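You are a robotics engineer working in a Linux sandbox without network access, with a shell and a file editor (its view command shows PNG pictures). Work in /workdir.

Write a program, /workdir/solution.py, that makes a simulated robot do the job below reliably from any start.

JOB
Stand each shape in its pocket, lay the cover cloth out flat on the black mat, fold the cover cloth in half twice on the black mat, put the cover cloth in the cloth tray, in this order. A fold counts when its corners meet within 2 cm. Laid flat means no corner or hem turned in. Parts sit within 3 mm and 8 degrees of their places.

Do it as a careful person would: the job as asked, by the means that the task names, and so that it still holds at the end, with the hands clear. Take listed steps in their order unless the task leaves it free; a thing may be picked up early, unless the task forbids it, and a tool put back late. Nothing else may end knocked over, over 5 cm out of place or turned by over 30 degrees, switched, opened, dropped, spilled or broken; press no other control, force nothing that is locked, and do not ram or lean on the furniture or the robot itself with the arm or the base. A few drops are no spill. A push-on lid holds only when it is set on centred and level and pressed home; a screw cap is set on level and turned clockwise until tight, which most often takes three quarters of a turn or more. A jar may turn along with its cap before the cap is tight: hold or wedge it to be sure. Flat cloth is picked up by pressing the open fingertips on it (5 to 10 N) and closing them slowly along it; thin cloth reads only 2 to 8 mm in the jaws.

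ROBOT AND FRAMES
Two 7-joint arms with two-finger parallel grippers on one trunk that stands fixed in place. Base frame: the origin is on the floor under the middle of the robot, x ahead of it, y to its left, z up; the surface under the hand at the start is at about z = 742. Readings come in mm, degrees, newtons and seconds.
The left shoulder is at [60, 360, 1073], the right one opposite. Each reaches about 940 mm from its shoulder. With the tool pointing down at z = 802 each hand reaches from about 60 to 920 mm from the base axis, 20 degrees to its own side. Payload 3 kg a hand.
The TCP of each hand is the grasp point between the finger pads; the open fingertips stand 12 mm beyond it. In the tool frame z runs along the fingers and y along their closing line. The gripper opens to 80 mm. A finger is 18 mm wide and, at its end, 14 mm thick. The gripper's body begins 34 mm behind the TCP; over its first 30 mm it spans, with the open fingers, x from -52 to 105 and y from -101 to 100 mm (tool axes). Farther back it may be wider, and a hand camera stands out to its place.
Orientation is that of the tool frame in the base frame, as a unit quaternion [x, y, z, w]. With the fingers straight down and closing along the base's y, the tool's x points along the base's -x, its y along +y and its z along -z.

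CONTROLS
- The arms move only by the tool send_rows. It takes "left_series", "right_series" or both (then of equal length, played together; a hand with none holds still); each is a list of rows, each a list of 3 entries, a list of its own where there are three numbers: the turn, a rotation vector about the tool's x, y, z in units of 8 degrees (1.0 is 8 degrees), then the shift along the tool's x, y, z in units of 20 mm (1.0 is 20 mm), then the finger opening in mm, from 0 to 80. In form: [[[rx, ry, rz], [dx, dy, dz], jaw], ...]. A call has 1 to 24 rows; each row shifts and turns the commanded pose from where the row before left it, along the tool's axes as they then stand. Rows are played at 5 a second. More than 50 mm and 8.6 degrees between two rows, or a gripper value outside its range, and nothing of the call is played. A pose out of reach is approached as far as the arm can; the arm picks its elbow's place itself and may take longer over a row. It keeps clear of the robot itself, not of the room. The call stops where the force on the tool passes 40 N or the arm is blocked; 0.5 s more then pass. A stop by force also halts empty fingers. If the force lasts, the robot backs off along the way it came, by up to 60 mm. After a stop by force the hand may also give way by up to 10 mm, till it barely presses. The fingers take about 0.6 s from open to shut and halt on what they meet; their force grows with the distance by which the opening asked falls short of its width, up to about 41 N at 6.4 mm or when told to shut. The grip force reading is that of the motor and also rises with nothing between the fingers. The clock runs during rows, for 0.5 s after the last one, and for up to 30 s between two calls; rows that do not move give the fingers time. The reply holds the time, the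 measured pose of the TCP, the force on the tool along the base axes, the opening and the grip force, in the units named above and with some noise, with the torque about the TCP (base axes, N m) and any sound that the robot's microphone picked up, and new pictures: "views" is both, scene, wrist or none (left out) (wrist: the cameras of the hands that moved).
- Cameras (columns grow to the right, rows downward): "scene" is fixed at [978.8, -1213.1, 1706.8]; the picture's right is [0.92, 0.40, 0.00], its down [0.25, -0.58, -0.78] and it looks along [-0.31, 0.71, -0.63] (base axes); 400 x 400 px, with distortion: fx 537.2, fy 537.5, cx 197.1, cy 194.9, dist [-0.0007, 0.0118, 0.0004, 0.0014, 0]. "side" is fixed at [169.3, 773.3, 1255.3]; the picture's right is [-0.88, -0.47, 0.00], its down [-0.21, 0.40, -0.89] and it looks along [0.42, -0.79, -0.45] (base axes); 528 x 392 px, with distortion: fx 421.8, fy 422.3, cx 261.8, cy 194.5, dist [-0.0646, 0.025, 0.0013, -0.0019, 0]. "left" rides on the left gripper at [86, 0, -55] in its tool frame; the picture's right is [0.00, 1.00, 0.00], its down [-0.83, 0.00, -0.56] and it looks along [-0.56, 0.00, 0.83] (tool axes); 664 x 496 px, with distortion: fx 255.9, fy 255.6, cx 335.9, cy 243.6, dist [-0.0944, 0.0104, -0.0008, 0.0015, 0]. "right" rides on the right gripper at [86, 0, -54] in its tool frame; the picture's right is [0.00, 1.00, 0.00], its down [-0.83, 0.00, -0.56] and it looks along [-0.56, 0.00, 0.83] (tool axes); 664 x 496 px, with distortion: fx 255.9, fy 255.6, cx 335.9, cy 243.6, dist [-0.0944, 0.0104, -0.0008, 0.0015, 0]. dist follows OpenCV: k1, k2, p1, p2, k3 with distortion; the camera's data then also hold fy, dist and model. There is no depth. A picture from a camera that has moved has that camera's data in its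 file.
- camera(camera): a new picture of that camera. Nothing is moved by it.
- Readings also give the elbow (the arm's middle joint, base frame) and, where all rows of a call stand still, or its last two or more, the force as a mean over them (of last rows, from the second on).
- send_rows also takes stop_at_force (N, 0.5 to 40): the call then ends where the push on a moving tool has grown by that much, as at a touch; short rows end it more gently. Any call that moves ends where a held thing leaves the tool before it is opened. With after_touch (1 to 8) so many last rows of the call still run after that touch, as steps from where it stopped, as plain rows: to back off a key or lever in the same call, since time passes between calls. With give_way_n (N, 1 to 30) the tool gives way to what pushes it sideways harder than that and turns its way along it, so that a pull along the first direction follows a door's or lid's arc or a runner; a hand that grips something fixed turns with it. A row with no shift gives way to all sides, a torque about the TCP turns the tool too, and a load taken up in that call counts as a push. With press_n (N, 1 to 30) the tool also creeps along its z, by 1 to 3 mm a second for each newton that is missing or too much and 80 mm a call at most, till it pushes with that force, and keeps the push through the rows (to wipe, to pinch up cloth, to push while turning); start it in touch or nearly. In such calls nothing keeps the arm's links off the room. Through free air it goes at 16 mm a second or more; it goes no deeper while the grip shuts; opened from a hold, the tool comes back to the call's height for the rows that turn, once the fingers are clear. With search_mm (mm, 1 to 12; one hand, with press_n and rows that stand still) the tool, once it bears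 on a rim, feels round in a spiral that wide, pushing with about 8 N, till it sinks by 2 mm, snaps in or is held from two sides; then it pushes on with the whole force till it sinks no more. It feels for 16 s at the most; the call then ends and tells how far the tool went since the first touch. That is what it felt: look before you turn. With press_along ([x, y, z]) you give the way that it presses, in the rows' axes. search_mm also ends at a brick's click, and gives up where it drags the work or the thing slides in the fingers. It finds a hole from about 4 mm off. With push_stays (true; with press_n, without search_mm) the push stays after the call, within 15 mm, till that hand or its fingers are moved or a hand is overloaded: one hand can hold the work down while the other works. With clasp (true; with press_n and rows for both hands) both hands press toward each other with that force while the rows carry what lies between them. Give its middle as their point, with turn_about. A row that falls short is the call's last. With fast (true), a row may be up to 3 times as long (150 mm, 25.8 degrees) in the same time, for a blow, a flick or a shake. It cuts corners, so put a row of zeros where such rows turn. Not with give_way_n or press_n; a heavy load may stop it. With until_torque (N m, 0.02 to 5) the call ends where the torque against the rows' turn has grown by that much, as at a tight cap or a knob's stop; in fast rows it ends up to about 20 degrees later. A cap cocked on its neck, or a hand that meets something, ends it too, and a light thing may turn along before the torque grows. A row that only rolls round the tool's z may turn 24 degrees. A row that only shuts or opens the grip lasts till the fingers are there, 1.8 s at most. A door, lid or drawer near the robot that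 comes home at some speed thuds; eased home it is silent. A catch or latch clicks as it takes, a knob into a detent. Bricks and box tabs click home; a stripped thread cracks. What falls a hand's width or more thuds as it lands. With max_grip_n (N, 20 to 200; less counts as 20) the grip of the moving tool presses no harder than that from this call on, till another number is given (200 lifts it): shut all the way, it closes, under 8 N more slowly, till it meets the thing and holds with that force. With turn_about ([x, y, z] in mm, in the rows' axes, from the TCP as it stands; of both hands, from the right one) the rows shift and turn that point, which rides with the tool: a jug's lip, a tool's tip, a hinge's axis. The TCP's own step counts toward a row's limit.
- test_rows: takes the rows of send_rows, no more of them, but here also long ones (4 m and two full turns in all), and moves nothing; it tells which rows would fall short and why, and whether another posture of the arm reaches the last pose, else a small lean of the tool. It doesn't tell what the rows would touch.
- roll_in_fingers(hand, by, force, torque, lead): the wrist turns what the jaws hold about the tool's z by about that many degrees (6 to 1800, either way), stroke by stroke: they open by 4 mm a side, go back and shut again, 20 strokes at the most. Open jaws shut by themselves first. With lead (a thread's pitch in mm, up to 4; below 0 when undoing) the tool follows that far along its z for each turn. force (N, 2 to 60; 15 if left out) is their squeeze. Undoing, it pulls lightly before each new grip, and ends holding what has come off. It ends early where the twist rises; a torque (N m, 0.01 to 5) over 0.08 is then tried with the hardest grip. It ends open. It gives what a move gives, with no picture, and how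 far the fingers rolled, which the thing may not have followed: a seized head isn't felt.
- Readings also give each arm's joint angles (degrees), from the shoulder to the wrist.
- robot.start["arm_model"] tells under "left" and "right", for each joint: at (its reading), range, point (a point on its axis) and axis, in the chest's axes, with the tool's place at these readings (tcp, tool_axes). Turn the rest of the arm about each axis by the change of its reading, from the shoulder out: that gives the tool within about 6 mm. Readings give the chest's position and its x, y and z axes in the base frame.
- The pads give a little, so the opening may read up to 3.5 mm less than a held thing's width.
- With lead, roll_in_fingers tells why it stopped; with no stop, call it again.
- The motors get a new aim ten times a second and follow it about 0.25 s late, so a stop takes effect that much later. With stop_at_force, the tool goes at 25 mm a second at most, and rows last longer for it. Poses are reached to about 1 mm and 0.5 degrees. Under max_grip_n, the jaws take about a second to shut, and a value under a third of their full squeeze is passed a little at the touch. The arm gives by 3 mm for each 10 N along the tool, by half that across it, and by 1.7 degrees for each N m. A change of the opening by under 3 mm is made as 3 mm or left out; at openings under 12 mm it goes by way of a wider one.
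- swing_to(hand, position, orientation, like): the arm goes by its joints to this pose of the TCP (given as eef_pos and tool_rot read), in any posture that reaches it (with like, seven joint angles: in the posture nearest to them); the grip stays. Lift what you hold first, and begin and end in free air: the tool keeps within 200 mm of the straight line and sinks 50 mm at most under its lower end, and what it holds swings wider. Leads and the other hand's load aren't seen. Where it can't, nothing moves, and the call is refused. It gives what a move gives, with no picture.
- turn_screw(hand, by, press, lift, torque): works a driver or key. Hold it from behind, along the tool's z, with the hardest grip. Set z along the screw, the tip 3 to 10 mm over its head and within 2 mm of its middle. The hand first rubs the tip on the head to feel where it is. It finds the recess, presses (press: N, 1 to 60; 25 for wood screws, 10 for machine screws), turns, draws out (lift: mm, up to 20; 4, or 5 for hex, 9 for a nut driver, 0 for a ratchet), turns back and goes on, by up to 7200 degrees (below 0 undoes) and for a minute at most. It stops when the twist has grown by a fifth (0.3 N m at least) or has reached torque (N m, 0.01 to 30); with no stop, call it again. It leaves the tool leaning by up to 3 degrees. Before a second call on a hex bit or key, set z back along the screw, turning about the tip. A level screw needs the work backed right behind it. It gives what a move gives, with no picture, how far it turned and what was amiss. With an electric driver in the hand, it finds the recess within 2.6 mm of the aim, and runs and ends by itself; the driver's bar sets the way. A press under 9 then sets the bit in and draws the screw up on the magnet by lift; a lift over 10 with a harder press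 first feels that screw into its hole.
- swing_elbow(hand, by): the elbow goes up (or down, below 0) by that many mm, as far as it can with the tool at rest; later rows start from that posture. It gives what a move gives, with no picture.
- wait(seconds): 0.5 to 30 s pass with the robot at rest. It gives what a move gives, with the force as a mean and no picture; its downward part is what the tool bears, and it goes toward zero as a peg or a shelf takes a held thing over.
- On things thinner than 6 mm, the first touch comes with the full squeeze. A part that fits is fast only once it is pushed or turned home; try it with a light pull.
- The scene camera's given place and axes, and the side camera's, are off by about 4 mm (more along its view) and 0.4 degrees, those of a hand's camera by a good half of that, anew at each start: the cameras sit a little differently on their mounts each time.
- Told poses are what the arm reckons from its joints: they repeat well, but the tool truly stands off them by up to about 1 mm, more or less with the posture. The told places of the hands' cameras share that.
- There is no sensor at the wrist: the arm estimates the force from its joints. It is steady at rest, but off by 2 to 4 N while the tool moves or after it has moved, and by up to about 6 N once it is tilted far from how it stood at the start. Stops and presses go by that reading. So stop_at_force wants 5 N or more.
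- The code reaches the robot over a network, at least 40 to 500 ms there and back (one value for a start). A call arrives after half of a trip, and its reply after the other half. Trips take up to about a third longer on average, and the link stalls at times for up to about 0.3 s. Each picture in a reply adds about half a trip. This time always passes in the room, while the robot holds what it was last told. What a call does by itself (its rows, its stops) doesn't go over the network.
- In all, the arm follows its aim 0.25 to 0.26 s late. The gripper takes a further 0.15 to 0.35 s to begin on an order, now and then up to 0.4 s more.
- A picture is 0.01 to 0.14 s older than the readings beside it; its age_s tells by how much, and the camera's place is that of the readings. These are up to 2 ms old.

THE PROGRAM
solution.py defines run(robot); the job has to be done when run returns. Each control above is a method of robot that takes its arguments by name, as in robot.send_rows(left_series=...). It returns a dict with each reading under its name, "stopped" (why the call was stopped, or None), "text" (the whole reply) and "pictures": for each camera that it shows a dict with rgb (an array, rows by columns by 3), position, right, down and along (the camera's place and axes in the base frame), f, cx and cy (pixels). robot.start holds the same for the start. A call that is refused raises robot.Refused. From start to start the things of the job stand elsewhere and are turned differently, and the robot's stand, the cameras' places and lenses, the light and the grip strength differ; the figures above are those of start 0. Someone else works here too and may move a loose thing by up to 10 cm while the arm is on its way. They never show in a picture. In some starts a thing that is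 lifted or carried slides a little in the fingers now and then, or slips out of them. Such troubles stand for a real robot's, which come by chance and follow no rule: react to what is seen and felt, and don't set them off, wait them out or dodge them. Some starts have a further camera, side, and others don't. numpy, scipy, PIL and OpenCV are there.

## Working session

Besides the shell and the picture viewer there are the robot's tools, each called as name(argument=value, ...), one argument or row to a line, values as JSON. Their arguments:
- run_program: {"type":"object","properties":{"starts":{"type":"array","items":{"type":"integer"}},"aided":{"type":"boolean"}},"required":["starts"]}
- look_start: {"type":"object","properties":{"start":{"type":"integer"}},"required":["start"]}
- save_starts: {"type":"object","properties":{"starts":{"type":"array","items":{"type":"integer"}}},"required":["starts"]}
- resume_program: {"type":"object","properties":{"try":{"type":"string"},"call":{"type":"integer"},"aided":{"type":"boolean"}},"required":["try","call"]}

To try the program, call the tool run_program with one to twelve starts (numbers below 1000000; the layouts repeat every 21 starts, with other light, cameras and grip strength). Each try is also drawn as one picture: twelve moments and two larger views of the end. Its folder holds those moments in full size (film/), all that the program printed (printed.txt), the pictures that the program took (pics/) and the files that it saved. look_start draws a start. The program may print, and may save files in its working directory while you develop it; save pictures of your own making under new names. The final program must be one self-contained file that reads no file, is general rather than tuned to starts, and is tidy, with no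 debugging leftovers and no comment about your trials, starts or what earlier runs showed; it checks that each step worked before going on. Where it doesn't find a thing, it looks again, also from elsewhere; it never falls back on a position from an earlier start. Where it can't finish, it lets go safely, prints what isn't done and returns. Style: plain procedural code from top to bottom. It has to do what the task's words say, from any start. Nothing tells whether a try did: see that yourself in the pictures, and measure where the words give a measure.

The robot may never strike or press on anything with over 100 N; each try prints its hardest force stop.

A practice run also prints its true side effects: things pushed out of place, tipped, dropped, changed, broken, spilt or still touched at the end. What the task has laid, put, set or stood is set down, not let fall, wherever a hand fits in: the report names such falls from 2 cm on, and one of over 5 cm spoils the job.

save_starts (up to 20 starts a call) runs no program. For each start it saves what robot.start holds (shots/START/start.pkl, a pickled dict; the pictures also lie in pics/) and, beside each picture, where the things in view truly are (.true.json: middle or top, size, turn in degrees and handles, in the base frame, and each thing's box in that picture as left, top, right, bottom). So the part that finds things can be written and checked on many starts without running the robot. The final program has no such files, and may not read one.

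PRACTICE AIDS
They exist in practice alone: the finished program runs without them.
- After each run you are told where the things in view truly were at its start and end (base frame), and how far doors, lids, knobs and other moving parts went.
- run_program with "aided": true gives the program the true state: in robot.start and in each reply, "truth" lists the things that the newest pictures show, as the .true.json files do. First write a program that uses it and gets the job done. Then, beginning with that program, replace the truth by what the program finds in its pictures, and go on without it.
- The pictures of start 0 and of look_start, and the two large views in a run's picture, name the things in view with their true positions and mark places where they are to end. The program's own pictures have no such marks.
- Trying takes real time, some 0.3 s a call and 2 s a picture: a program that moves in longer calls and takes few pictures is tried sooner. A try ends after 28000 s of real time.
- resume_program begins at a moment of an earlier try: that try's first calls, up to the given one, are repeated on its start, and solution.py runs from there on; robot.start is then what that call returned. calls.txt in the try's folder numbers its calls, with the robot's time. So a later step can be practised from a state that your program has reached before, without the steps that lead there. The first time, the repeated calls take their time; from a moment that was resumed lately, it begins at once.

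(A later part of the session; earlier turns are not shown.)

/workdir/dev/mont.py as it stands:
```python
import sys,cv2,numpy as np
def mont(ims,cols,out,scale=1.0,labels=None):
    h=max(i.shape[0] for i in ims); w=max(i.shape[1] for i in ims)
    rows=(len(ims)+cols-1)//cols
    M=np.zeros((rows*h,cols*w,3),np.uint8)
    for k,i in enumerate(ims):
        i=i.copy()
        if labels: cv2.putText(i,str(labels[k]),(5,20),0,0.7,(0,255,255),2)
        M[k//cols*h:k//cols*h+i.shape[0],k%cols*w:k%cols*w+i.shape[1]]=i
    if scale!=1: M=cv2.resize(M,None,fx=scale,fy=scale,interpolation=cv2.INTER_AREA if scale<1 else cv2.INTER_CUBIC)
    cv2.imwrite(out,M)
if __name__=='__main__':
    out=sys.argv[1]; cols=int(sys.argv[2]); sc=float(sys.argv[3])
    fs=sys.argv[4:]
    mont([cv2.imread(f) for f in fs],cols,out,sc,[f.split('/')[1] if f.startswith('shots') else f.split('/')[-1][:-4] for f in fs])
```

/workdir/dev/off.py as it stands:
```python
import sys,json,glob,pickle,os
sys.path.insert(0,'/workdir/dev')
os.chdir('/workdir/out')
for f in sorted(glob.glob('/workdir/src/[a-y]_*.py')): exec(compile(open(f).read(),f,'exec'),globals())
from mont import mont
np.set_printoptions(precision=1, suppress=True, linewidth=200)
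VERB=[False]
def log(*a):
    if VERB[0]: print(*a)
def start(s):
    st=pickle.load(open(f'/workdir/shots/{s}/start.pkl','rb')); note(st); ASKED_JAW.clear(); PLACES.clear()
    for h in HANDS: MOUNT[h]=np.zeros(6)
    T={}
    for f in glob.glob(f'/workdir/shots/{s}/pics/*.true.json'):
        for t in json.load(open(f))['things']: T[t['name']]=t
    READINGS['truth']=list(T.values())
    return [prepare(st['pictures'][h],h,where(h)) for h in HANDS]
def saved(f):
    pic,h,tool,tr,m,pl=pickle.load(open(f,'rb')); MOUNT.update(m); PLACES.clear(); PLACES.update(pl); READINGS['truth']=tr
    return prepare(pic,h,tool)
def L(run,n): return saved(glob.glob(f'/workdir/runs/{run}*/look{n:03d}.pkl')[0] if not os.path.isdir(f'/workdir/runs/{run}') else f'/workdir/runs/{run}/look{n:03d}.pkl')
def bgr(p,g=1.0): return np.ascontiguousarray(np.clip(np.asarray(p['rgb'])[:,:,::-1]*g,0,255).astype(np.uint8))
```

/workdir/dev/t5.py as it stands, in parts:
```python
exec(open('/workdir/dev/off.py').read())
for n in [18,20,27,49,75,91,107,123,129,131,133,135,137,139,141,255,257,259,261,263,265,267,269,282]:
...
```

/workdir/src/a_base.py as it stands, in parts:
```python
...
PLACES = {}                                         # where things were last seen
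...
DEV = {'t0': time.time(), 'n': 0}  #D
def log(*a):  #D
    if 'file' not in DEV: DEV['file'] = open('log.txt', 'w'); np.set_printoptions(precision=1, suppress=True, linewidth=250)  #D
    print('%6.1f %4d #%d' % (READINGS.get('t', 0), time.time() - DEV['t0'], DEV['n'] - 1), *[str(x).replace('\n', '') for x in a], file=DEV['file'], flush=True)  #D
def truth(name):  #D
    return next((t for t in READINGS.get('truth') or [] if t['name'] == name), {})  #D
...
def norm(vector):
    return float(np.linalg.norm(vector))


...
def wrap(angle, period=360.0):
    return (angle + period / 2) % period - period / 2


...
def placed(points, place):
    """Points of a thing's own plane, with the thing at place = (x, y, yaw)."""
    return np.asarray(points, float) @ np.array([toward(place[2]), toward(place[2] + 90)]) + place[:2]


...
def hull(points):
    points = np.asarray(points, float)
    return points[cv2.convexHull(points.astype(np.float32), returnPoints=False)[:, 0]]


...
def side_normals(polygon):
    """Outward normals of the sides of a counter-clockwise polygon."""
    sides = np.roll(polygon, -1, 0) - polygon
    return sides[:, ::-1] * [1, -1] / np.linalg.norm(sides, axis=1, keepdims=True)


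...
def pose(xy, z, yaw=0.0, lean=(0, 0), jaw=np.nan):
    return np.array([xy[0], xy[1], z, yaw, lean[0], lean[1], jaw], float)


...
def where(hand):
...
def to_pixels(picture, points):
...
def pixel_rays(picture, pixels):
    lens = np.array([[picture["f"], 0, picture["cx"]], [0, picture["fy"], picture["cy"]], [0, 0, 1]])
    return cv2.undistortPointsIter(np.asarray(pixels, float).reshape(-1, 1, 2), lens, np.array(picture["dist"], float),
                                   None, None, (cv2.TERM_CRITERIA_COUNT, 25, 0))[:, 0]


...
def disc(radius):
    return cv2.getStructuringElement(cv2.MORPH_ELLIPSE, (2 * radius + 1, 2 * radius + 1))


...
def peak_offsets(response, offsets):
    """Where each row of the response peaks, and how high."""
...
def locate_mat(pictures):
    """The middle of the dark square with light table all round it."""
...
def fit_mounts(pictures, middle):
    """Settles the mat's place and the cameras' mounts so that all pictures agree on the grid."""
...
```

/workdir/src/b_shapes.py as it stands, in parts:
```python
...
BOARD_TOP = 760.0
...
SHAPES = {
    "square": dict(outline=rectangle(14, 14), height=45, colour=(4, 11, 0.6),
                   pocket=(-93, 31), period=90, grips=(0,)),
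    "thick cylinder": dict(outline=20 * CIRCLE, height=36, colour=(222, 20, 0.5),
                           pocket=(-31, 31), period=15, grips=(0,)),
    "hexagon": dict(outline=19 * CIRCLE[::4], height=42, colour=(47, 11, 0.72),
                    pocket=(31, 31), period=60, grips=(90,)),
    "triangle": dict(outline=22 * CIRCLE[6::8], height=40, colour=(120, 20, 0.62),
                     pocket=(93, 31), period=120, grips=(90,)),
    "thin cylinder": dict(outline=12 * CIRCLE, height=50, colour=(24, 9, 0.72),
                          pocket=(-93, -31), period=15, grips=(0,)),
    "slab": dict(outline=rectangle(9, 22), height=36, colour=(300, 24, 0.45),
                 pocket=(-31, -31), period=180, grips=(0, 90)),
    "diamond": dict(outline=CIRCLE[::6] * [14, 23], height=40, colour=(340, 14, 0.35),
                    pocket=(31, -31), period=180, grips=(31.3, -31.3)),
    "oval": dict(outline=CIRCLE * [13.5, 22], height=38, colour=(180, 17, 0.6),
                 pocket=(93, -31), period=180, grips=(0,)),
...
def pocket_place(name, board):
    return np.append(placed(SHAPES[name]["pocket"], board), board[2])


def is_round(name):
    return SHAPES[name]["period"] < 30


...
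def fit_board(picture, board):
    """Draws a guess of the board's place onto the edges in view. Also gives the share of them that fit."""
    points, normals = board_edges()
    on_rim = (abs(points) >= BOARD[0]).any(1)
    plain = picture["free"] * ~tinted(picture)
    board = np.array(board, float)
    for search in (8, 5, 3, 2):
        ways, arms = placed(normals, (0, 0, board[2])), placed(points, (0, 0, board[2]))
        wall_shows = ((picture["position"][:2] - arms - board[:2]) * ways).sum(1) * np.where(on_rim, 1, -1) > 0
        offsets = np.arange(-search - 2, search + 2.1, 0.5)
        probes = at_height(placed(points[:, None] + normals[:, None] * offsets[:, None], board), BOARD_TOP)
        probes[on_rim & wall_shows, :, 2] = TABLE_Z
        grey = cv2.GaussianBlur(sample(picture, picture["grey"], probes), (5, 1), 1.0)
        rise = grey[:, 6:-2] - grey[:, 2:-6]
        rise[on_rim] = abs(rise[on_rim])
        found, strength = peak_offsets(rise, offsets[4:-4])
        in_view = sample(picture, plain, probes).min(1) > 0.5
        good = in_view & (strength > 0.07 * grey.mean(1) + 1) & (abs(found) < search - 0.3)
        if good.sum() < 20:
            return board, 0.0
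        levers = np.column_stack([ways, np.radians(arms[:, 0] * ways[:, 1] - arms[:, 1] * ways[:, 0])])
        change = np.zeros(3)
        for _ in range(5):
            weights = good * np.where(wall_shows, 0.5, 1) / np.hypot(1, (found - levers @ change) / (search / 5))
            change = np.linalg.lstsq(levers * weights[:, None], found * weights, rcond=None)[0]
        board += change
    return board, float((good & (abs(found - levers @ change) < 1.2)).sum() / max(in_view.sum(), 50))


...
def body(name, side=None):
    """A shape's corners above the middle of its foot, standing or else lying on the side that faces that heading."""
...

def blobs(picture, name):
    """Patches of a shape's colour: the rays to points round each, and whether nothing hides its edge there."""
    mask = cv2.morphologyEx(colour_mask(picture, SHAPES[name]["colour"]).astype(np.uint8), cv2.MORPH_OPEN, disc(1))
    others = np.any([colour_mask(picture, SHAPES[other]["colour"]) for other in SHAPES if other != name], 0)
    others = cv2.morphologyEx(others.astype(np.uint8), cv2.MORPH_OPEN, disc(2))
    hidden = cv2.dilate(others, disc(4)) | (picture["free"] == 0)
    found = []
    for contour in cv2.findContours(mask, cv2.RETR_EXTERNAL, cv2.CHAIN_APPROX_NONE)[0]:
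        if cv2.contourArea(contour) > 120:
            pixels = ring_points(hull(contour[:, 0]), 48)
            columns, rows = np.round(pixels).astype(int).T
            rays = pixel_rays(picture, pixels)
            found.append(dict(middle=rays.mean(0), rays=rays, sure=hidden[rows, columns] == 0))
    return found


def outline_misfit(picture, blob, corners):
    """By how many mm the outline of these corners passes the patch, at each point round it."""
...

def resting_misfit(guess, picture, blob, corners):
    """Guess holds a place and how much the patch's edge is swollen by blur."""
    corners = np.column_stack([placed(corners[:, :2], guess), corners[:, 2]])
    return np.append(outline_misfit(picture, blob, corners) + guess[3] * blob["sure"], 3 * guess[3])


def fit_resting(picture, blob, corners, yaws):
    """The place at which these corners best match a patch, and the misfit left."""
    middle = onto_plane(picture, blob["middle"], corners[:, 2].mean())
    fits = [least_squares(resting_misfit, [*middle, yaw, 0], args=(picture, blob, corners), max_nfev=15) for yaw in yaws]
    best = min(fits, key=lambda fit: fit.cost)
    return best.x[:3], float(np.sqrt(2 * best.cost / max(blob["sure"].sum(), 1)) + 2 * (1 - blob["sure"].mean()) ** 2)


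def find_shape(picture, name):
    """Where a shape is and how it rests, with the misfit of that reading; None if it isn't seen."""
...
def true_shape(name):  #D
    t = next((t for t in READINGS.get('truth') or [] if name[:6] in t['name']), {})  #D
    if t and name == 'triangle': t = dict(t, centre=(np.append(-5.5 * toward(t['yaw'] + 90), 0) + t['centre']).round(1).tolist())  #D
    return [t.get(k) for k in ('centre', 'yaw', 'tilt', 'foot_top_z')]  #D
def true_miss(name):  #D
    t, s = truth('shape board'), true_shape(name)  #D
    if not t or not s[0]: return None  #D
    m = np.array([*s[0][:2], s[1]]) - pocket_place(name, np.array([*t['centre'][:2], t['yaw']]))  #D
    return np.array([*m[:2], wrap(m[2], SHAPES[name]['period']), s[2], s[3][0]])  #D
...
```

```bash
cd /workdir; cat > dev/lg.sh <<'EOF'
#!/bin/bash
# lg.sh run regex [width]
grep -E "$2" /workdir/runs/$1/log.txt | sed "s/array//g; s/'//g; s/np.float64//g; s/\(\.[0-9][0-9]\)[0-9]*/\1/g; s/\.0\b//g; s/  */ /g; s/, side: None//; s/the commanded pose.*//" | cut -c1-${3:-170}
EOF
chmod +x dev/lg.sh; for s in 0 1; do echo == $s; dev/lg.sh 031_start$s 'MOUNT|SEAT|SEARCH|CENTRE|TROUBLE|DRAG|dragged|END|park|SWUNG' 130; done
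```

```text
== 0
 28.5 34 #16 MOUNT [629.77, -169.96, 0.06, -0.16, 0.17, -0.3, -1.47, -0.78, -2.55, -0.04, 0.05, 0.07, -0.2, 0.25, -2.3] [267, 488,
 53.3 65 #29 SEAT thick cylinder [-0. 0.1 0.3 0.3 -0. 0.2] [[751, 147, 765], 165, 0, [747, 783]]
 55.9 70 #32 CENTRE thick cylinder [-0.6 -1. 0. ] 0.12 true [ -1.3 -0.3 0. 1. 747. ]
 73.4 97 #41 SEAT slab [-0.1 0.4 1.5 -0.3 0.1 -0.1] [[698, 117, 765], 119, 0, [747, 784]]
 75.7 102 #44 CENTRE slab [-0.6 -0. 0.4] 0.71 true [ -0.7 0.7 -1. 1. 747. ]
 89.9 119 #53 SEAT oval [-0.8 0.3 13.6 0.1 0.1 -0.1] [[759, 9, 779], 119, 0, [760, 798]]
 107.7 150 #54 SEARCHED oval [-7.6 -4.5 1.5 -1.5 0.1 0.3]
 111 156 #57 CENTRE oval [-2.2 -0.1 3.1] 0.25 true [ 0.9 -0.2 6. 1. 748. ]
 119.5 167 #64 CENTRE oval [-1.2 -0.3 -0.1] 0.24 true [ 1.9 -0.2 1. 1. 748. ]
 136.1 191 #73 SEAT hexagon [-0.2 -0.6 1.8 0.2 -0. -0.3] [[786, 85, 769], 53, 0, [748, 790]]
 138.6 195 #76 CENTRE hexagon [ 0.2 -0.4 0.3] 0.40 true [ 0.6 0.1 1. 1. 747. ]
 153.4 214 #85 SEAT diamond [ 0.4 0.8 14.7 -0.1 0.1 -0.1] [[725, 59, 782], -64, 3, [760, 803]]
 159.2 225 #86 SEARCHED diamond [-1.5 3.3 14. -1.6 0.6 -0.5]
 167 235 #91 TROUBLE the diamond does not go into its pocket
 190.9 266 #104 SEAT diamond [ 0.9 -0.6 0.8 0.2 0.2 -0.2] [[728, 63, 768], -68, 0, [748, 788]]
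 193.4 271 #107 CENTRE diamond [-0.1 -0.4 -1.4] 0.35 true [ 1.1 1.4 0. 1. 748. ]
 208.5 294 #116 SEAT square [ 0.3 -0.1 -0.2 0. 0.2 0. ] [[738, 200, 769], 111, 0, [747, 792]]
 210.8 299 #119 CENTRE square [ 0.8 -0.3 -1. ] 0.50 true [ 0.1 0.2 -1. 1. 746. ]
 224.4 318 #128 SEAT thin cylinder [ 0.6 0.3 0.9 0.2 -0.1 -0.3] [[681, 178, 772], -93, 0, [747, 797]]
 227 323 #131 CENTRE thin cylinder [1.1 0.2 0. ] 0.24 true [ 0.6 0.4 5. 1. 747. ]
 227 323 #131 DRAG [743.6 103.1 291.9] [723.6 153.1 276.9] 0.46 square (270, 90)
 239.4 343 #140 BOARD dragged [732.6 154.6 282.5] 0.56 [734, 150, 751] -78
 239.4 345 #141 CENTRE square [ 0.1 -0.3 -4.3] 0.47 true [ -1. 0.6 -4. 0. 746. ]
 254.4 368 #150 SEAT triangle [ 0.2 0.3 1.7 -0. 0. 0. ] [[785.6, 65.3, 768], 163, 0, [748, 788]]
 256.7 373 #153 CENTRE triangle [ 0.6 -1.8 1.3] 0.19 true [ 0.9 0.8 1. 0. 748. ]
 260.5 380 #155 DRAG [733.9 150.9 282.7] [740.8 141. 317.9] 6.25 hexagon (390, -90)
 277.2 402 #164 BOARD dragged [739.7 151.6 306.7] 0.66 [742, 151, 751] -53
 277.2 404 #165 CENTRE hexagon [ 2.1 0. 10.2] 0.32 true [ 0.6 0.1 9. 1. 747. ]
 286.1 417 #172 CENTRE hexagon [1.9 0.5 0.3] 0.52 true [ -0.4 0.1 0. 0. 747. ]
 294.8 427 #178 DRAG [738.5 151. 306.4] [740.8 141. 317.9] 8.54 square (180, 90)
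 306.6 444 #187 BOARD dragged [732.4 139.5 313.1] 0.48 [735, 140, 751] -47
 306.6 444 #187 TROUBLE the board is not where it was dragged
 325.9 469 #198 SEAT square [ 0.9 0.5 -0.8 -0.1 -0.1 -0.2] [[694, 229, 769], 133, 1, [746, 792]]
 328.6 474 #201 TROUBLE the square is not seen in its pocket
 345.1 495 #212 SEAT square [ 0.3 0.1 28.1 -0.1 -0. 0.3] [[695, 227, 782], 133, 0, [760, 805]]
 349.2 503 #213 SEARCHED square [-1.5 1.6 14.6 0.3 0.1 0.3]
 356.4 514 #218 TROUBLE the square does not go into its pocket
 374.4 541 #229 SEAT square [ 0.2 0.4 -0.4 -0.1 -0.2 0.2] [[694, 228, 769], 133, 0, [746, 792]]
 376.8 545 #232 CENTRE square [-0.3 -0.4 0.2] 0.57 true [ -0.2 -0.2 0. 1. 746. ]
 388.5 561 #241 SEAT thin cylinder [ 0.4 -0.1 -0.4 0.1 0.3 -0. ] [[649, 186, 772], -74, 1, [747, 797]]
 390.8 566 #244 CENTRE thin cylinder [ 0.1 -0.2 0. ] 0.26 true [ -0.9 -0.9 3. 1. 747. ]
 408.9 589 #255 SEAT square [ 0.2 0.1 0.4 -0.3 -0.2 -0.1] [[694, 228, 769], 132, 1, [746, 792]]
 411.4 593 #258 TROUBLE the square is not seen in its pocket
 427.1 613 #269 SEAT square [-0.2 0.4 27.4 0. -0.3 0.1] [[696, 226, 783], 133, 0, [760, 805]]
 432.7 624 #270 SEARCHED square [-2.9 1.8 13.3 0.4 0.2 -0.3]
 439.4 633 #275 TROUBLE the square does not go into its pocket
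 439.4 633 #275 END
== 1
 27.6 34 #16 MOUNT [680.44, -169.97, -0.1, 0.22, -0.29, 0.03, 0.63, 0.39, -2.26, 0.12, -0.22, -0.03, 1.79, 1.57, -0.16] [449, 538,
 52.9 69 #29 SEAT oval [-0.1 -0. -0.2 -0.3 -0.3 0. ] [[780, 166, 765], -153, 1, [746, 784]]
 55.5 73 #32 CENTRE oval [ 0.3 0.7 -0.6] 0.01 true [ 0.4 2. -2. 0. 746. ]
 55.5 74 #32 TRANSFER slab 15.89 (0, -90) (0, -90) park
 71.7 95 #42 DRAG [876.5 182.6 208.5] [736.5 212.6 223.5] -10.97 oval (180, -90)
 87.7 115 #51 BOARD dragged [743.3 201.1 215.8] 0.80 [742, 201, 750] -144
 87.7 116 #52 CENTRE oval [-0.3 0.4 7. ] 0.06 true [ 0.5 0.6 6. 1. 746. ]
 96.2 126 #59 CENTRE oval [0.2 0.7 0.4] 0.06 true [ 1.5 0.6 -2. 0. 746. ]
 110 146 #68 SEAT thick cylinder [-0.4 0.4 -0.9 -0.1 -0.4 -0. ] [[786, 195, 764], -65, 0, [746, 782]]
 112.4 150 #71 CENTRE thick cylinder [-0.2 1.4 0. ] 0.13 true [ 0.7 0.9 4. 0. 746. ]
 126.3 169 #80 SEAT slab [-0.6 0.3 0. 0. 0.1 0.5] [[750, 245, 764], -144, 0, [746, 782]]
 128.5 173 #83 CENTRE slab [ 0.4 1. -0.3] 0.07 true [ 1.1 0.7 0. 0. 746. ]
 142.2 193 #92 SEAT triangle [-0.1 0. 0.5 0.2 -0.1 -0.3] [[685.8, 123, 766], -24, 0, [746, 786]]
 144.4 197 #95 CENTRE triangle [ 0.5 0.6 -0.6] 0.07 true [ 0.8 1.7 0. 0. 746. ]
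 158.1 214 #104 SEAT diamond [ 0. -0.6 11.6 -0. 0.3 0. ] [[700, 209, 778], -144, 0, [758, 798]]
 160.9 219 #105 SEARCHED diamond [-0.7 -0.3 -0.4 -0. 0.2 -0.1]
 163.3 223 #108 CENTRE diamond [0.1 1.1 0.4] 0.10 true [ 0.3 1.1 0. 0. 746. ]
 176.7 244 #117 SEAT hexagon [ 0.1 0.2 0.4 0. 0.1 -0.2] [[736, 158, 767], -144, 0, [746, 788]]
 179 249 #120 CENTRE hexagon [ 0.9 0. -1.6] 0.39 true [ 0.9 0.3 0. 0. 746. ]
 191.8 267 #129 SEAT thin cylinder [-0.2 -0.9 0.2 0.1 -0.1 0.1] [[799, 281, 771], -159, 0, [746, 796]]
 194 271 #132 CENTRE thin cylinder [-1.4 1. 0. ] 0.08 true [ -0. 0.3 0. 0. 746. ]
 194 272 #132 DRAG [743.6 201.2 215.5] [723.6 201.2 215.5] 6.40 triangle (330, 90)
 205.7 291 #141 BOARD dragged [730.5 201.7 214.2] 1 [729, 202, 750] -146
 205.7 292 #142 CENTRE triangle [-1.1 0.1 1. ] 0.12 true [ -0.5 -1.3 1. 0. 746. ]
 219.9 312 #151 SEAT square [-1.3 -0. -0.4 0.1 0.1 0.1] [[823, 229, 769], 35, 0, [746, 791]]
 222.3 317 #154 CENTRE square [-0.6 0.7 0.5] 0.17 true [ -0.4 0.7 1. 0. 746. ]
 241.8 345 #165 SEAT diamond [ 0.5 -0.4 0.2 0.1 0. 0. ] [[688, 209, 766], -145, 1, [746, 787]]
 244.4 349 #168 CENTRE diamond [ 0.8 -0.3 -0.5] 0.20 true [ 1. -1.4 0. 0. 746. ]
 263.5 378 #179 SEAT diamond [ 0.2 -0.4 0.1 0. -0.2 0.2] [[688, 208, 766], -146, 1, [746, 786]]
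 265.7 382 #182 CENTRE diamond [ 0. -1. -0.5] 0.39 true [ 0. -2.4 0. 0. 746. ]
 284.3 405 #193 SEAT slab [ 0.1 -0. -0.4 0.3 0.1 0.1] [[738, 246, 764], -145, 0, [746, 782]]
 286.7 409 #196 CENTRE slab [-0.2 0.6 0.4] 0.11 true [ -0.4 1. 1. 0. 746. ]
 298.5 426 #205 SEAT diamond [ 0.6 0.7 -0.4 -0.2 0.1 0.1] [[688, 210, 766], -145, 1, [746, 786]]
 300.7 430 #208 CENTRE diamond [ 0.3 -0.1 0.3] 0.19 true [ 1. -0.4 1. 0. 746. ]
 319.1 460 #219 SEAT slab [ 0.1 -0. 0.2 0.1 -0.2 -0.1] [[739, 246, 764], -146, 1, [746, 782]]
 321.3 464 #222 CENTRE slab [ 0. 0.6 -0.8] 0.15 true [ 0.6 1. 0. 0. 746. ]
 332.8 481 #231 SEAT diamond [ 0. -0.8 -0.2 -0.2 0.3 0.2] [[688, 208, 766], -146, 0, [746, 786]]
 335 485 #234 CENTRE diamond [ 0.6 -1.4 -1.1] 0.27 true [ 1. -2.4 0. 0. 746. ]
 354 509 #245 SEAT diamond [-0.3 -0.3 10.2 -0.2 -0. 0.2] [[688, 209, 777], -145, 0, [757, 797]]
 372.2 550 #246 SEARCHED diamond [-8.3 -3.3 -0.9 0.3 1.2 -0.2]
 375 553 #248 TROUBLE a hand did not get to its place
 379.2 559 #250 DRAG [725.2 199.5 214.5] [877. 182.5 208.5] -11.92 oval (180, -90)
 397.9 591 #259 BOARD dragged [872.1 194.4 214.4] 0.89 [871, 194, 750] -145
 397.9 593 #260 CENTRE oval [ 0.9 -0.8 -5.3] 0.08 true [ 1. 0.9 -6. 0. 746. ]
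 406.7 603 #267 CENTRE oval [0.3 0.5 1.2] 0.02 true [ 0.4 0.3 1. 0. 746. ]
 406.7 603 #267 END
```

```bash
cd /workdir && dev/lg.sh 031_start10 'SEARCH|CENTRE|TROUBLE|DRAG|dragged|END|park|SWUNG' 110; echo; dev/lg.sh 031_start16 'SEARCH|CENTRE|DRAG|dragged|END|park|SWUNG' 110;  dev/lg.sh 031_start16 '.' 260 | grep -B4 TROUBLE
```

```text
 57.7 70 #32 CENTRE thick cylinder [-0.8 0.2 0. ] 0.16 true [ -0.4 -0.7 -3. 0. 746. ]
 76.8 100 #44 CENTRE slab [-1.7 -0.3 0.4] 0.22 true [ -0.3 -0.4 1. 0. 746. ]
 94.3 122 #56 CENTRE triangle [-0.5 1.9 0.1] 0.31 true [ -0.5 0.4 1. 0. 746. ]
 102.6 132 #63 CENTRE triangle [-0.5 0.6 -0.2] 0.45 true [ 0.6 -0.6 0. 0. 746. ]
 120.6 158 #75 CENTRE diamond [-2.7 1.1 -0.7] 0.07 true [ -1.6 0.7 0. 0. 746. ]
 129.1 168 #82 CENTRE diamond [-1.6 0.3 -1.3] 0.32 true [ 0.4 -0.3 1. 0. 746. ]
 146.8 194 #94 CENTRE oval [-2. -0.3 -1.7] 0.06 true [ -0.8 -0.3 -2. 0. 746. ]
 155.8 206 #101 CENTRE oval [-1.1 -0.6 -0.6] 0.02 true [ 0.2 -0.3 0. 0. 746. ]
 172.2 229 #113 CENTRE hexagon [-0.8 0.2 -0.5] 0.42 true [ 0.3 -0.6 0. 0. 746. ]
 188.1 252 #125 CENTRE square [-0.9 1.7 0.4] 0.01 true [ -0.2 0.3 1. 0. 746. ]
 196.2 262 #132 CENTRE square [-0. 0.9 -0.3] 0.13 true [ -0.2 -0.7 0. 0. 746. ]
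 213.3 288 #144 CENTRE thin cylinder [-1.3 0.3 0. ] 0.15 true [ 0.9 -0.5 4. 0. 746. ]
 250.5 357 #156 SEARCHED square [-2.6 -3.1 -0.5 0.3 -0.1 -0.4]
 253.5 363 #159 CENTRE square [-1.3 1.1 -0.1] 0.16 true [ -0.2 -1.7 0. 0. 746. ]
 258.1 371 #161 END

 116.4 146 #53 CENTRE thick cylinder [0. 1.5 0. ] 0.33 true [ 0.9 0.6 3. 0. 746. ]
 138 172 #65 CENTRE slab [-1. 0. 0.2] 0.05 true [ -0.6 0.9 0. 0. 746. ]
 184.3 233 #90 CENTRE triangle [ 0.4 0.7 -0.5] 0.14 true [ 0.3 1.4 0. 0. 746. ]
 206.4 262 #102 CENTRE diamond [-0.4 -0.5 -0.2] 0.18 true [ 0.1 0.4 0. 0. 746. ]
 230.8 295 #114 CENTRE oval [-0.5 -0.1 4.7] 0.05 true [ -0.3 0.9 2. 0. 746. ]
 240.9 309 #121 CENTRE oval [-0. -0.2 -0.8] 0.06 true [ 0.7 0.9 -3. 0. 746. ]
 261.1 340 #133 CENTRE hexagon [-0.9 1.4 1.3] 0.43 true [ 0.6 0.1 0. 0. 746. ]
 271 351 #135 SWUNG left [300.5 334.4 850. -47.8 -0.1 0.3 42. ]
 295.1 388 #148 SWUNG left [699.9 318.6 980. 0. -0.2 0. 80. ]
 324.5 429 #166 CENTRE diamond [-0. 0.1 1.6] 0.31 true [ 1.1 -0.6 1. 0. 746. ]
 340.7 448 #173 SWUNG left [669.4 233.7 849.6 -84.2 -0.3 -0.2 0. ]
 379.2 504 #191 SEARCHED diamond [-1.8 -0.9 0. 0.9 0.6 0.1]
 382.2 509 #194 CENTRE diamond [-0.5 0.1 1.2] 0.35 true [ 0.1 0.4 1. 0. 746. ]
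 428.5 565 #219 CENTRE diamond [-0.3 -0.2 0.7] 0.45 true [ 0.1 -0.6 0. 0. 746. ]
 475.7 629 #242 SEARCHED diamond [-0.7 -0.1 0. 0.1 0.3 0. ]
 478.7 634 #245 CENTRE diamond [-0.6 -0.3 1.5] 0.47 true [ 0.1 -0.6 1. 0. 746. ]
 508.1 685 #255 SEARCHED square [-1.9 2.1 6.5 0.2 0.3 -0.6]
 573.2 780 #284 CENTRE diamond [-0.2 0.3 0.5] 0.45 true [ 1.1 -0.6 -1. 0. 746. ]
 592 811 #294 SEARCHED hexagon [-1.2 -0.1 0. 0. 0.1 -0.1]
 595 815 #297 CENTRE hexagon [-1.4 0.6 1.1] 0.43 true [ -0.4 -0.9 -1. 0. 746. ]
 602.5 822 #299 SWUNG left [288.8 257. 850. -75.4 0.1 0.2 38. ]
 620.2 844 #310 END
 45.2 55 #22 TRANSFER thick cylinder 16.69 (240, 90) (30, 90) 
 51.1 59 #23 mv l [329, 444, 850, -23, 0, 0, 54] err [-0. 0.6 0.5 0. -0.2 0.2] F [-0.1, 1.1, -0.2] w 54 0.1 q [29, -23, -62, 174, -51, 26, -7] 
 51.1 61 #24 CLOSE thick cylinder {place: ([328.4, 443.6, 5.1]), misfit: 0.41, foot: 740, seated: False} [[328, 443, 758], -38, 0, [740, 776]]
 52.9 62 #25 mv l [328, 444, 815, -25, 0, 0, 54] err [-0. 0.8 10.8 0.7 -0.2 0. ] F [1.2, 0.7, 0.1] w 54 0.2 q [37, -12, -69, 174, -47, 16, -11] t: 52.9left_eef_pos: [328.4, 444.4, 825.8]left_tool_rot: [0.21, 0.97, 0, -0.00]left_wrist_force: [1.2, 0.7, 0.1]left
 52.9 62 #25 TROUBLE a hand did not get to its place
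--
 142.2 177 #67 CLOSE triangle {place: ([485.7, 484.6, 35.7]), misfit: 0.46, foot: 740, seated: False} [[485.3, 484, 760], 155, 0, [740, 780]]
 143.9 178 #68 mv l [483, 480, 815, -24, 0, 0, 47] err [-0.3 -0. -0.5 -0.1 -0.2 -0.3] F [-0.9, 2, 0.6] w 47.5 0.1 q [-121, -40, 114, 142, 66, 40, -85] 
 146.4 180 #69 mv l [483, 480, 775, -24, 0, 0, 47] err [ 0.1 0.1 -0.5 0.2 -0.1 0.1] F [0.5, -0.1, 1.3] w 47.5 0 q [-127, -44, 122, 140, 73, 38, -89] 
 148.3 182 #70 jaw l [0] [483.6, 479.7, 774.6] F [0.6, -0.1, 1.2] w 0 15.4 
 148.3 182 #70 TROUBLE the triangle is not rightly in the fingers
--
 285.9 377 #144 stopped: stopped in row 6 (left hand): the force on the tool changed by as much as was asked; 
 285.9 377 #144 mv l [315, 330, 772, -61, 0, 0, 0] err [ 0.3 -0.4 7.7 -0.1 -0.1 -0.1] F [-1.2, 0.1, -0.4] w 27.5 20.1 q [22, 19, -27, 153, -137, -13, 73] stopped in row 6 (left hand): the force on the tool changed by as much as was asked; 
 287.5 380 #145 jaw l [35.5, 35.5] [315.3, 329.6, 779.7] F [-1, 0.1, -1] w 35.4 0.1 
 288.8 381 #146 mv l [315, 330, 850, -61, 0, 0, 36] err [ 0.8 1.1 -0.3 0.1 0. -0.2] F [-0.5, 1.6, -1] w 35.4 0.1 q [59, 11, -60, 152, -155, -25, 95] 
 288.8 381 #146 TROUBLE a hand cannot get to its place
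--
 336.2 443 #172 mv l [669, 234, 850, -84, 0, 0, 0] err [-350.7 95.2 -0.6 22. -0. 0.4] F [0.5, 1.7, -0.4] w 0 15.3 q [-50, -78, 92, 173, 90, 78, -105] stopped in row 3 (left hand): the held thing left the tool; 
 340.7 448 #173 SWUNG left [669.4 233.7 849.6 -84.2 -0.3 -0.2 0. ]
 341.8 449 #174 mv l [669, 234, 850, -84, 0, 0, 0] err [0.1 0.6 0.1 0.2 0.4 0.1] F [0.4, -0.5, -0.9] w 0 15 q [-32, 42, 48, 109, -43, 48, -45] 
 341.8 450 #175 BOARD [573.6 254.4 186.3] 0.88 [573, 254, 750] -174
 341.8 450 #175 TROUBLE the square has left the fingers
--
 386.1 513 #196 CLOSE square {place: ([327.2, 298.4, 107.1]), misfit: 1.17, foot: 740, seated: False} [[329, 292, 754], 175, 90, [740, 768]]
 388 514 #197 mv l [327, 298, 815, -73, 0, 0, 42] err [ 0.1 0.3 0. -0.1 -0. 0.2] F [-0.6, 1.2, 0.1] w 42.4 0.1 q [-54, -11, 84, 173, 54, 13, -96] 
 390.3 516 #198 mv l [327, 298, 780, -73, 0, 0, 42] err [ 0.1 0.1 0.1 -0.1 0. 0.3] F [-0.1, 1.3, -0.2] w 42.4 0 q [-112, -13, 145, 167, 76, 8, -115] 
 392.3 518 #199 jaw l [0] [327, 298.4, 780.4] F [-0.6, 1.8, 0.3] w 0 9.9 
 392.3 518 #199 TROUBLE the square is not rightly in the fingers
--
 432.2 570 #221 CLOSE square {place: ([333.2, 300.6, 17.9]), misfit: 1.20, foot: 740, seated: False} [[335, 294, 754], 142, 90, [740, 768]]
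 434.2 571 #222 mv l [333, 301, 815, -72, 0, 0, 42] err [-0.3 -0.6 0.2 -0.4 -0.3 0. ] F [-0.8, 1.7, 0.9] w 42.4 0.1 q [-56, -9, 84, 173, 49, 12, -93] 
 437.2 574 #223 mv l [333, 301, 780, -72, 0, 0, 42] err [-0.2 0.4 0.3 0.2 0.3 0.1] F [0.9, 0.6, -1] w 42.4 0 q [-81, -28, 117, 165, 88, 24, -120] 
 438.9 575 #224 jaw l [0] [333, 300.9, 780.4] F [0.8, 0.4, -1.1] w 0 14.3 
 438.9 575 #224 TROUBLE the square is not rightly in the fingers
--
 508.1 685 #255 SEARCHED square [-1.9 2.1 6.5 0.2 0.3 -0.6]
 509.8 688 #256 jaw l [35, 35] [667.2, 236.4, 792.5] F [0.6, 0.7, 0.6] w 35.1 0 
 511.3 689 #257 mv l [667, 236, 850, -83, 0, -1, 35] err [-0.5 -0.3 -0.3 0. 0. 0. ] F [-0.5, 1.4, -0.9] w 35.1 0 q [-122, -44, 130, 109, 46, 49, -100] 
 511.3 691 #258 BOARD [571.5 252.3 186.1] 0.83 [571, 252, 750] -174
 511.3 691 #258 TROUBLE the square is not seen in its pocket
--
 617.4 842 #308 stopped: stopped in row 5 (left hand): the force on the tool changed by as much as was asked; 
 617.4 842 #308 mv l [300, 255, 777, -70, 0, 0, 0] err [ 0.2 0.3 11.2 -0.3 -0.2 0.1] F [0.6, -0.2, 1.8] w 23.2 19.6 q [-5, 20, 42, 154, 128, -17, -164] stopped in row 5 (left hand): the force on the tool changed by as much as was asked; 
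 618.9 843 #309 jaw l [31.2, 31.2] [300.2, 255.2, 788.2] F [0.6, 0.2, 0] w 31.1 0.2 
 620.2 844 #310 mv l [300, 255, 850, -69, 0, 0, 31] err [-0.2 -0.5 -0.3 -0.2 0.3 -0.1] F [-0.4, 0.4, 0.5] w 31.1 0.1 q [-35, 14, 69, 152, 147, -26, -187] 
 620.2 844 #310 TROUBLE a hand cannot get to its place
```

```bash
cd /workdir && cat > dev/t6.py <<'EOF'
exec(open('/workdir/dev/off.py').read())
import random
fs=sorted(glob.glob('/workdir/runs/031*/look*.pkl'))+sorted(glob.glob('/workdir/runs/030*/look*.pkl'))[:35]
D={n:[] for n in list(SHAPES)+['bg']}
def gather(p):
    M={}
    for n in SHAPES:
        c,y,tilt,z=true_shape(n)
        if c is None: continue
        if tilt>3: return
        B=body(n); P=np.column_stack([placed(B[:,:2],(c[0],c[1],y)),np.maximum(B[:,2]+z[0],762 if z[0]>744 else 0)])
        m=np.zeros(p['free'].shape,np.uint8); cv2.fillConvexPoly(m,hull(to_pixels(p,P)).astype(np.int32),1); M[n]=m
    if not M: return
    tot=sum(cv2.dilate(m,disc(4)) for m in M.values())
    for n,m in M.items():
        k=(cv2.erode(m,disc(4))>0)&(tot==1)&(p['free']>0)
        D[n].append(p['hsv'][k][::5])
    if len(M)==8: D['bg'].append(p['hsv'][(cv2.dilate(tot,disc(3))==0)&(cv2.dilate(tot,disc(14))>0)&(p['free']>0)][::9])
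for f in fs: gather(saved(f))
for s in range(40):
    P=start(s); fit_mounts(P,locate_mat(P)); gather(P[0])
D={n:np.vstack(v) for n,v in D.items()}; pickle.dump(D,open('cols.pkl','wb'))
im=np.zeros((420,1460,3),np.float32)
col=dict(zip(D,[(0,0,255),(255,80,0),(0,255,255),(0,255,0),(0,140,255),(255,0,200),(200,150,255),(255,255,0),(130,130,130)]))
for n,v in D.items():
    print(n,len(v),'hue',np.percentile(wrap(v[:,0]-np.median(v[:,0]))+np.median(v[:,0]),[1,5,50,95,99]),'sat',np.percentile(v[:,1],[1,5,50,95,99]).round(2).tolist(),'chroma',np.percentile(v[:,1]*v[:,2],[1,5,50]))
    v=v[v[:,1]*v[:,2]>12]
    H=np.histogram2d((1-v[:,1])*400,((v[:,0]+100)%360)*4,bins=[np.arange(421),np.arange(1461)])[0].astype(np.float32)
    H=cv2.GaussianBlur(H,(0,0),1.5); H=np.clip(np.log1p(H/len(v)*3e5)/4,0,1)
    im=np.maximum(im,H[...,None]*np.array(col[n]))
im=im.astype(np.uint8).copy()
for h in range(0,360,20): cv2.putText(im,str(h),((h+100)%360*4-8,417),0,0.4,(255,255,255)); im[:400:4,(h+100)%360*4]=90
im[0:401:40,::4]=90
cv2.imwrite('m1.png',im)
EOF
python3 dev/t6.py | cut -c1-250 | sed 's/\(\.[0-9][0-9]\)[0-9]*/\1/g'; python3 - <<'EOF'
exec(open('/workdir/dev/off.py').read())
for s in range(21):
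    start(s); d=sorted(round(norm(np.array(true_shape(n)[0][:2])-[60,360])) for n in SHAPES if true_shape(n)[0]); print(s,d[:3],d[-1],end=' | ')
EOF
```

```text
square 75395 hue [ 1.9  3.   6.4 10.4 13.8] sat [0.77, 0.92, 0.98, 1.0, 1.0] chroma [37.6 45.9 85.6]
thick cylinder 107367 hue [219.5 220.4 223.  229.5 232.2] sat [0.63, 0.84, 0.94, 0.99, 1.0] chroma [28.4 38.9 87.9]
hexagon 84111 hue [41.8 43.4 46.5 48.1 48.6] sat [0.68, 0.87, 0.99, 1.0, 1.0] chroma [ 46.6  59.8 110.4]
triangle 46183 hue [102.4 108.8 120.7 127.9 132. ] sat [0.58, 0.75, 0.94, 0.99, 1.0] chroma [17.2 24.4 53.7]
thin cylinder 60752 hue [18.8 20.7 23.6 25.  25.4] sat [0.88, 0.94, 0.99, 1.0, 1.0] chroma [ 52.3  65.5 111. ]
slab 78083 hue [287.  288.1 293.1 308.9 318.9] sat [0.68, 0.76, 0.9, 0.98, 0.99] chroma [21.4 29.6 55.8]
diamond 61072 hue [329.1 330.5 338.6 353.  357.8] sat [0.46, 0.5, 0.64, 0.88, 0.94] chroma [37.8 43.8 63.4]
oval 72542 hue [169.2 174.4 182.3 189.  190.2] sat [0.72, 0.78, 0.95, 0.99, 1.0] chroma [25.2 33.6 68.5]
bg 422949 hue [-130.9 -108.2   41.6  123.9  219.5] sat [0.03, 0.06, 0.22, 0.53, 0.81] chroma [ 0.5  1.3 14.3]
0 [436, 440, 462] 626 | 1 [473, 499, 525] 632 | 2 [421, 458, 483] 576 | 3 [333, 360, 394] 513 | 4 [403, 448, 468] 601 | 5 [379, 423, 433] 622 | 6 [556, 616, 617] 694 | 7 [420, 471, 474] 617 | 8 [376, 426, 439] 637 | 9 [438, 454, 456] 593 | 10 [358, 369, 465] 574 | 11 [312, 338, 341] 458 | 12 [417, 423, 423] 626 | 13 [379, 397, 424] 608 | 14 [419, 440, 445] 602 | 15 [467, 480, 503] 594 | 16 [241, 252, 281] 488 | 17 [458, 464, 465] 557 | 18 [342, 345, 361] 488 | 19 [444, 455, 466] 635 | 20 [378, 408, 440] 615 | 
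```

View /workdir/out/m1.png

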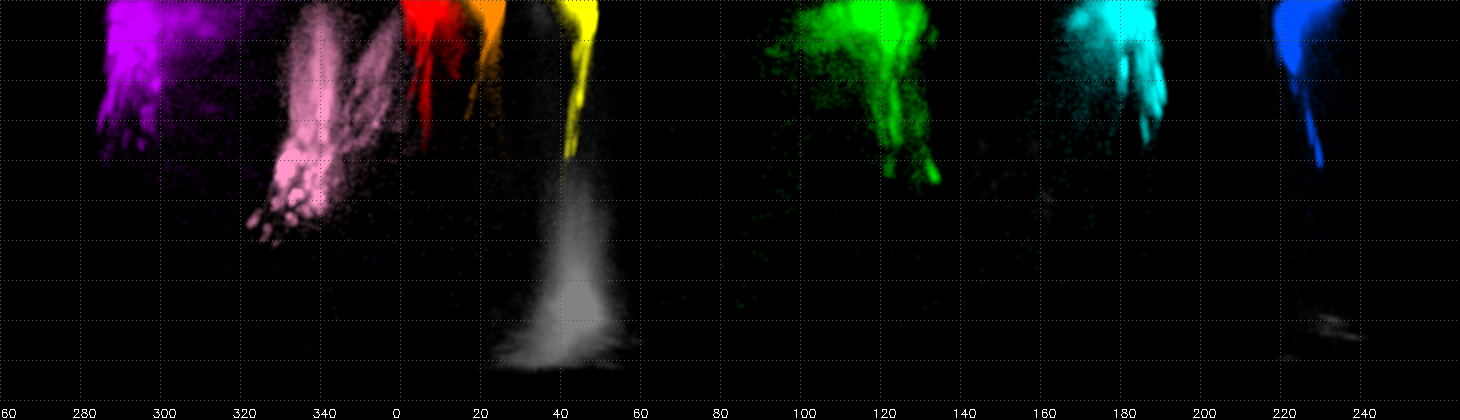

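```bash
cd /workdir && cat > dev/t7.py <<'EOF'
exec(open('/workdir/dev/off.py').read())
import re
for run in sys.argv[1:]:
    E=[];B=[];S=[];M=[]
    for l in open(f'/workdir/runs/{run}/log.txt'):
        m=re.search(r'#(\d+) CENTRE ([a-z ]+) \[',l) or re.search(r'#(\d+) TROUBLE the ([a-z ]+) is not seen',l)
        if not m: continue
        p=L(run,int(m[1])); n=m[2]; b,sh=fit_board(p,PLACES['board']); PLACES['board']=b; r=find_shape(p,n)
        if not r or not r['seated']: print(run,m[1],n,r); continue
        miss=r['place']-pocket_place(n,b); e=miss-true_miss(n)[:3]; e[2]=0 if is_round(n) else wrap(e[2],SHAPES[n]['period']); E.append(e)
        B.append(b[:2]-truth('shape board')['centre'][:2]); S.append(r['place'][:2]-true_shape(n)[0][:2]); M.append((sh,r['misfit']))
    f=lambda x:np.round(x,2).tolist()
    print(run,len(E),'miss err rms',f(np.sqrt(np.mean(np.square(E),0))),'max',f(abs(np.array(E)).max(0)),'board',f(np.mean(B,0)),f(np.std(B,0)),'shape',f(np.mean(S,0)),f(np.std(S,0)),f(np.min(M,0)),f(np.max(M,0)))
EOF
R="031_start0 031_start1 031_start10 031_start16"; python3 dev/t7.py $R; python3 - <<'EOF'
b=open('src/b_shapes.py').read()
for o,n in (('(4, 11, 0.6)','(8, 8, 0.55)'),('(222, 20, 0.5)','(225, 18, 0.55)'),('(47, 11, 0.72)','(47, 10, 0.66)'),('(120, 20, 0.62)','(114, 28, 0.55)'),('(24, 9, 0.72)','(25, 8, 0.68)'),('(300, 24, 0.45)','(299, 25, 0.5)'),('(340, 14, 0.35)','(342, 18, 0.36)'),('(180, 17, 0.6)','(181, 18, 0.55)')):
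    assert o in b; b=b.replace(o,n)
b=b.replace('''            rays = pixel_rays(picture, pixels)
            found.append''','''            rays = pixel_rays(picture, sharpest_edge(picture, pixels))
            found.append''')
b=b.replace('''def blobs(''','''def sharpest_edge(picture, ring):
    """Moves each point of a ring of pixels in or out to where the colour changes fastest."""
    normals, offsets = side_normals(ring), np.arange(-4, 4.1, 0.5)
    probes = (ring[:, None] + normals[:, None] * offsets[:, None]).astype(np.float32)
    colours = cv2.remap(picture["colour"], probes[..., 0], probes[..., 1], cv2.INTER_LINEAR)
    change = np.linalg.norm(colours[:, 2:] - colours[:, :-2], axis=2)
    return ring + normals * peak_offsets(change, offsets[1:-1])[0][:, None]


def blobs(''')
b=b.replace('''    """Guess holds a place and how much the patch's edge is swollen by blur."""
    corners = np.column_stack([placed(corners[:, :2], guess), corners[:, 2]])
    return np.append(outline_misfit(picture, blob, corners) + guess[3] * blob["sure"], 3 * guess[3])
''','''    return outline_misfit(picture, blob, np.column_stack([placed(corners[:, :2], place), corners[:, 2]]))
''').replace('def resting_misfit(guess,','def resting_misfit(place,').replace('[*middle, yaw, 0]','[*middle, yaw]').replace('return best.x[:3], float','return best.x, float')
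open('src/b_shapes.py','w').write(b)
EOF
python3 dev/t7.py $R; python3 - <<'EOF'
b=open('src/b_shapes.py').read()
b=b.replace('''        wall_shows = ((picture["position"][:2] - arms - board[:2]) * ways).sum(1) * np.where(on_rim, 1, -1) > 0
''','''        slants = ((picture["position"][:2] - arms - board[:2]) * ways).sum(1) / (picture["position"][2] - BOARD_TOP)
        wall_shows = (slants > 0) == on_rim
''')
b=b.replace('''np.radians(arms[:, 0] * ways[:, 1] - arms[:, 1] * ways[:, 0])])
        change = np.zeros(3)''','''np.radians(arms[:, 0] * ways[:, 1] - arms[:, 1] * ways[:, 0]), slants])
        change = np.zeros(4)''')
b=b.replace('''            change = np.linalg.lstsq(levers * weights[:, None], found * weights, rcond=None)[0]
        board += change
''','''            weighted = levers.T * (weights / (1 + slants ** 2)) ** 2
            change = np.linalg.solve(weighted @ levers + np.diag([0.01, 0.01, 0.01, 0.1]), weighted @ found)
        board += change[:3]
''')
open('src/b_shapes.py','w').write(b)
EOF
python3 dev/t7.py $R
```

```text
031_start0 201 square {'place': array([690.7, 231.4,  42.7]), 'misfit': 0.6490354872214102, 'foot': 760.0, 'side': None, 'seated': False}
031_start0 258 square {'place': array([691.3, 231.2,  43.3]), 'misfit': 0.6219837747282931, 'foot': 760.0, 'side': None, 'seated': False}
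031_start0 14 miss err rms [1.52, 0.96, 1.06] max [3.15, 2.61, 2.9] board [-0.54, 0.35] [1.13, 0.61] shape [-0.44, -0.17] [1.06, 0.75] [0.53, 0.12] [0.92, 0.71]
031_start1 19 miss err rms [0.61, 0.83, 0.91] max [1.38, 1.73, 2.37] board [1.25, 0.34] [0.26, 0.31] shape [0.77, 0.51] [0.36, 0.41] [0.71, 0.01] [1.0, 0.39]
031_start10 13 miss err rms [1.22, 1.23, 0.8] max [2.22, 2.84, 2.32] board [-0.33, -0.55] [0.35, 0.57] shape [-1.34, 0.37] [0.88, 0.67] [0.74, 0.01] [0.96, 0.45]
031_start16 258 square {'place': array([667.1, 238.3,  96.1]), 'misfit': 1.1211657732512592, 'foot': 760.0, 'side': None, 'seated': False}
031_start16 13 miss err rms [0.83, 0.91, 1.32] max [1.53, 1.54, 2.74] board [0.32, 0.81] [0.31, 0.3] shape [-0.42, 0.83] [0.46, 0.86] [0.84, 0.05] [0.99, 0.47]
031_start0 16 miss err rms [1.38, 1.0, 0.87] max [2.99, 2.71, 2.19] board [-0.49, 0.41] [1.07, 0.59] shape [-0.59, 0.27] [0.94, 1.01] [0.53, 0.28] [0.92, 0.97]
031_start1 19 miss err rms [0.85, 1.18, 1.32] max [1.96, 2.69, 3.43] board [1.25, 0.34] [0.26, 0.31] shape [0.58, 0.94] [0.51, 0.72] [0.71, -0.15] [1.0, 0.67]
031_start10 13 miss err rms [1.26, 1.47, 1.31] max [2.35, 3.05, 3.3] board [-0.33, -0.55] [0.35, 0.57] shape [-1.38, 0.59] [0.88, 0.65] [0.74, -0.06] [0.96, 0.96]
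031_start16 14 miss err rms [0.77, 1.47, 1.14] max [1.33, 4.94, 2.33] board [0.33, 0.77] [0.3, 0.32] shape [-0.37, 1.29] [0.44, 1.24] [0.83, 0.02] [0.99, 1.56]
031_start0 16 miss err rms [1.25, 1.1, 0.68] max [2.88, 3.52, 1.71] board [-0.15, 0.79] [0.5, 0.31] shape [-0.58, 0.27] [0.94, 1.01] [0.38, 0.28] [0.94, 0.97]
031_start1 19 miss err rms [1.19, 1.3, 1.34] max [3.94, 3.01, 3.44] board [1.38, 0.56] [0.93, 0.68] shape [0.58, 0.94] [0.51, 0.72] [0.67, -0.15] [1.0, 0.67]
031_start10 13 miss err rms [1.27, 1.21, 1.3] max [2.49, 2.35, 3.28] board [-0.34, -0.35] [0.27, 0.2] shape [-1.38, 0.59] [0.88, 0.65] [0.74, -0.06] [0.95, 0.96]
031_start16 14 miss err rms [0.77, 1.49, 1.1] max [1.32, 4.99, 2.23] board [0.33, 0.59] [0.32, 0.2] shape [-0.37, 1.29] [0.44, 1.24] [0.85, 0.02] [0.99, 1.56]
```

```bash
cd /workdir && sed -i 's/^        board += change\[:3\]$/        board += change[:3]\n        DEV["dz"] = change[3]  #D/' src/b_shapes.py && cat > dev/t8.py <<'EOF'
exec(open('/workdir/dev/off.py').read())
import re
ims=[]
for run in sys.argv[1:]:
    for l in open(f'/workdir/runs/{run}/log.txt'):
        m=re.search(r'#(\d+) CENTRE ([a-z ]+) \[',l)
        if not m: continue
        p=L(run,int(m[1])); n=m[2]; b,sh=fit_board(p,PLACES['board']); PLACES['board']=b; r=find_shape(p,n)
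        R=lambda v:placed(v,(0,0,-p['tool'][3]))
        print(m[1],n[:6],'yaw %.0f'%p['tool'][3],'board',R(b[:2]-truth('shape board')['centre'][:2]),'dz %.1f'%DEV['dz'],'shape',R(r['place'][:2]-true_shape(n)[0][:2]),'%.2f'%r['misfit'])
        c,y,_,z=true_shape(n); B=body(n); P=np.column_stack([placed(B[:,:2],(c[0],c[1],y)),np.maximum(B[:,2]+z[0],760)])
        u=to_pixels(p,P); o=(u.mean(0)-60).astype(int); im=cv2.resize(bgr(p,1.6)[o[1]:o[1]+120,o[0]:o[0]+120],None,fx=3,fy=3,interpolation=cv2.INTER_CUBIC)
        cv2.polylines(im,[((hull(u)-o)*3+1).astype(np.int32)],True,(255,255,255),1); ims.append(im)
mont(ims[:12],4,'m1.png')
EOF
python3 dev/t8.py 031_start10
```

```text
32 thick  yaw -48 board [ 0.1 -0.5] dz 0.2 shape [-1.8 -0.1] 0.68
44 slab yaw -3 board [-0.7 -0.6] dz 0.3 shape [-1.9 -0.5] -0.06
56 triang yaw -33 board [-0.2 -0.8] dz -0.9 shape [-0.9 -0.4] 0.67
63 triang yaw -33 board [-0.1 -0.7] dz -0.6 shape [-2.2 -0.8] 0.96
75 diamon yaw -34 board [-0.4 -0.5] dz 0.7 shape [-1.6 -0.6] -0.05
82 diamon yaw -34 board [-0.2 -0.3] dz 0.5 shape [-3.  -0.8] 0.60
94 oval yaw -3 board [-0.2 -0.4] dz -0.4 shape [-1.  -0.3] 0.20
101 oval yaw -3 board [-0.4 -0.5] dz -0.4 shape [-1.7 -0.6] 0.64
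113 hexago yaw -33 board [-0.4 -0.3] dz 0.5 shape [-2.2 -0.5] 0.35
125 square yaw -93 board [0.3 0. ] dz -0.2 shape [-1.  -0.3] 0.39
132 square yaw -93 board [ 0.4 -0.3] dz 0.1 shape [-1.5  0.1] 0.60
144 thin c yaw -48 board [-0.2 -0.3] dz 0.1 shape [-1.9 -0.8] 0.13
159 square yaw -93 board [0.6 0.4] dz -0.9 shape [-1.5 -0.2] 0.63
```

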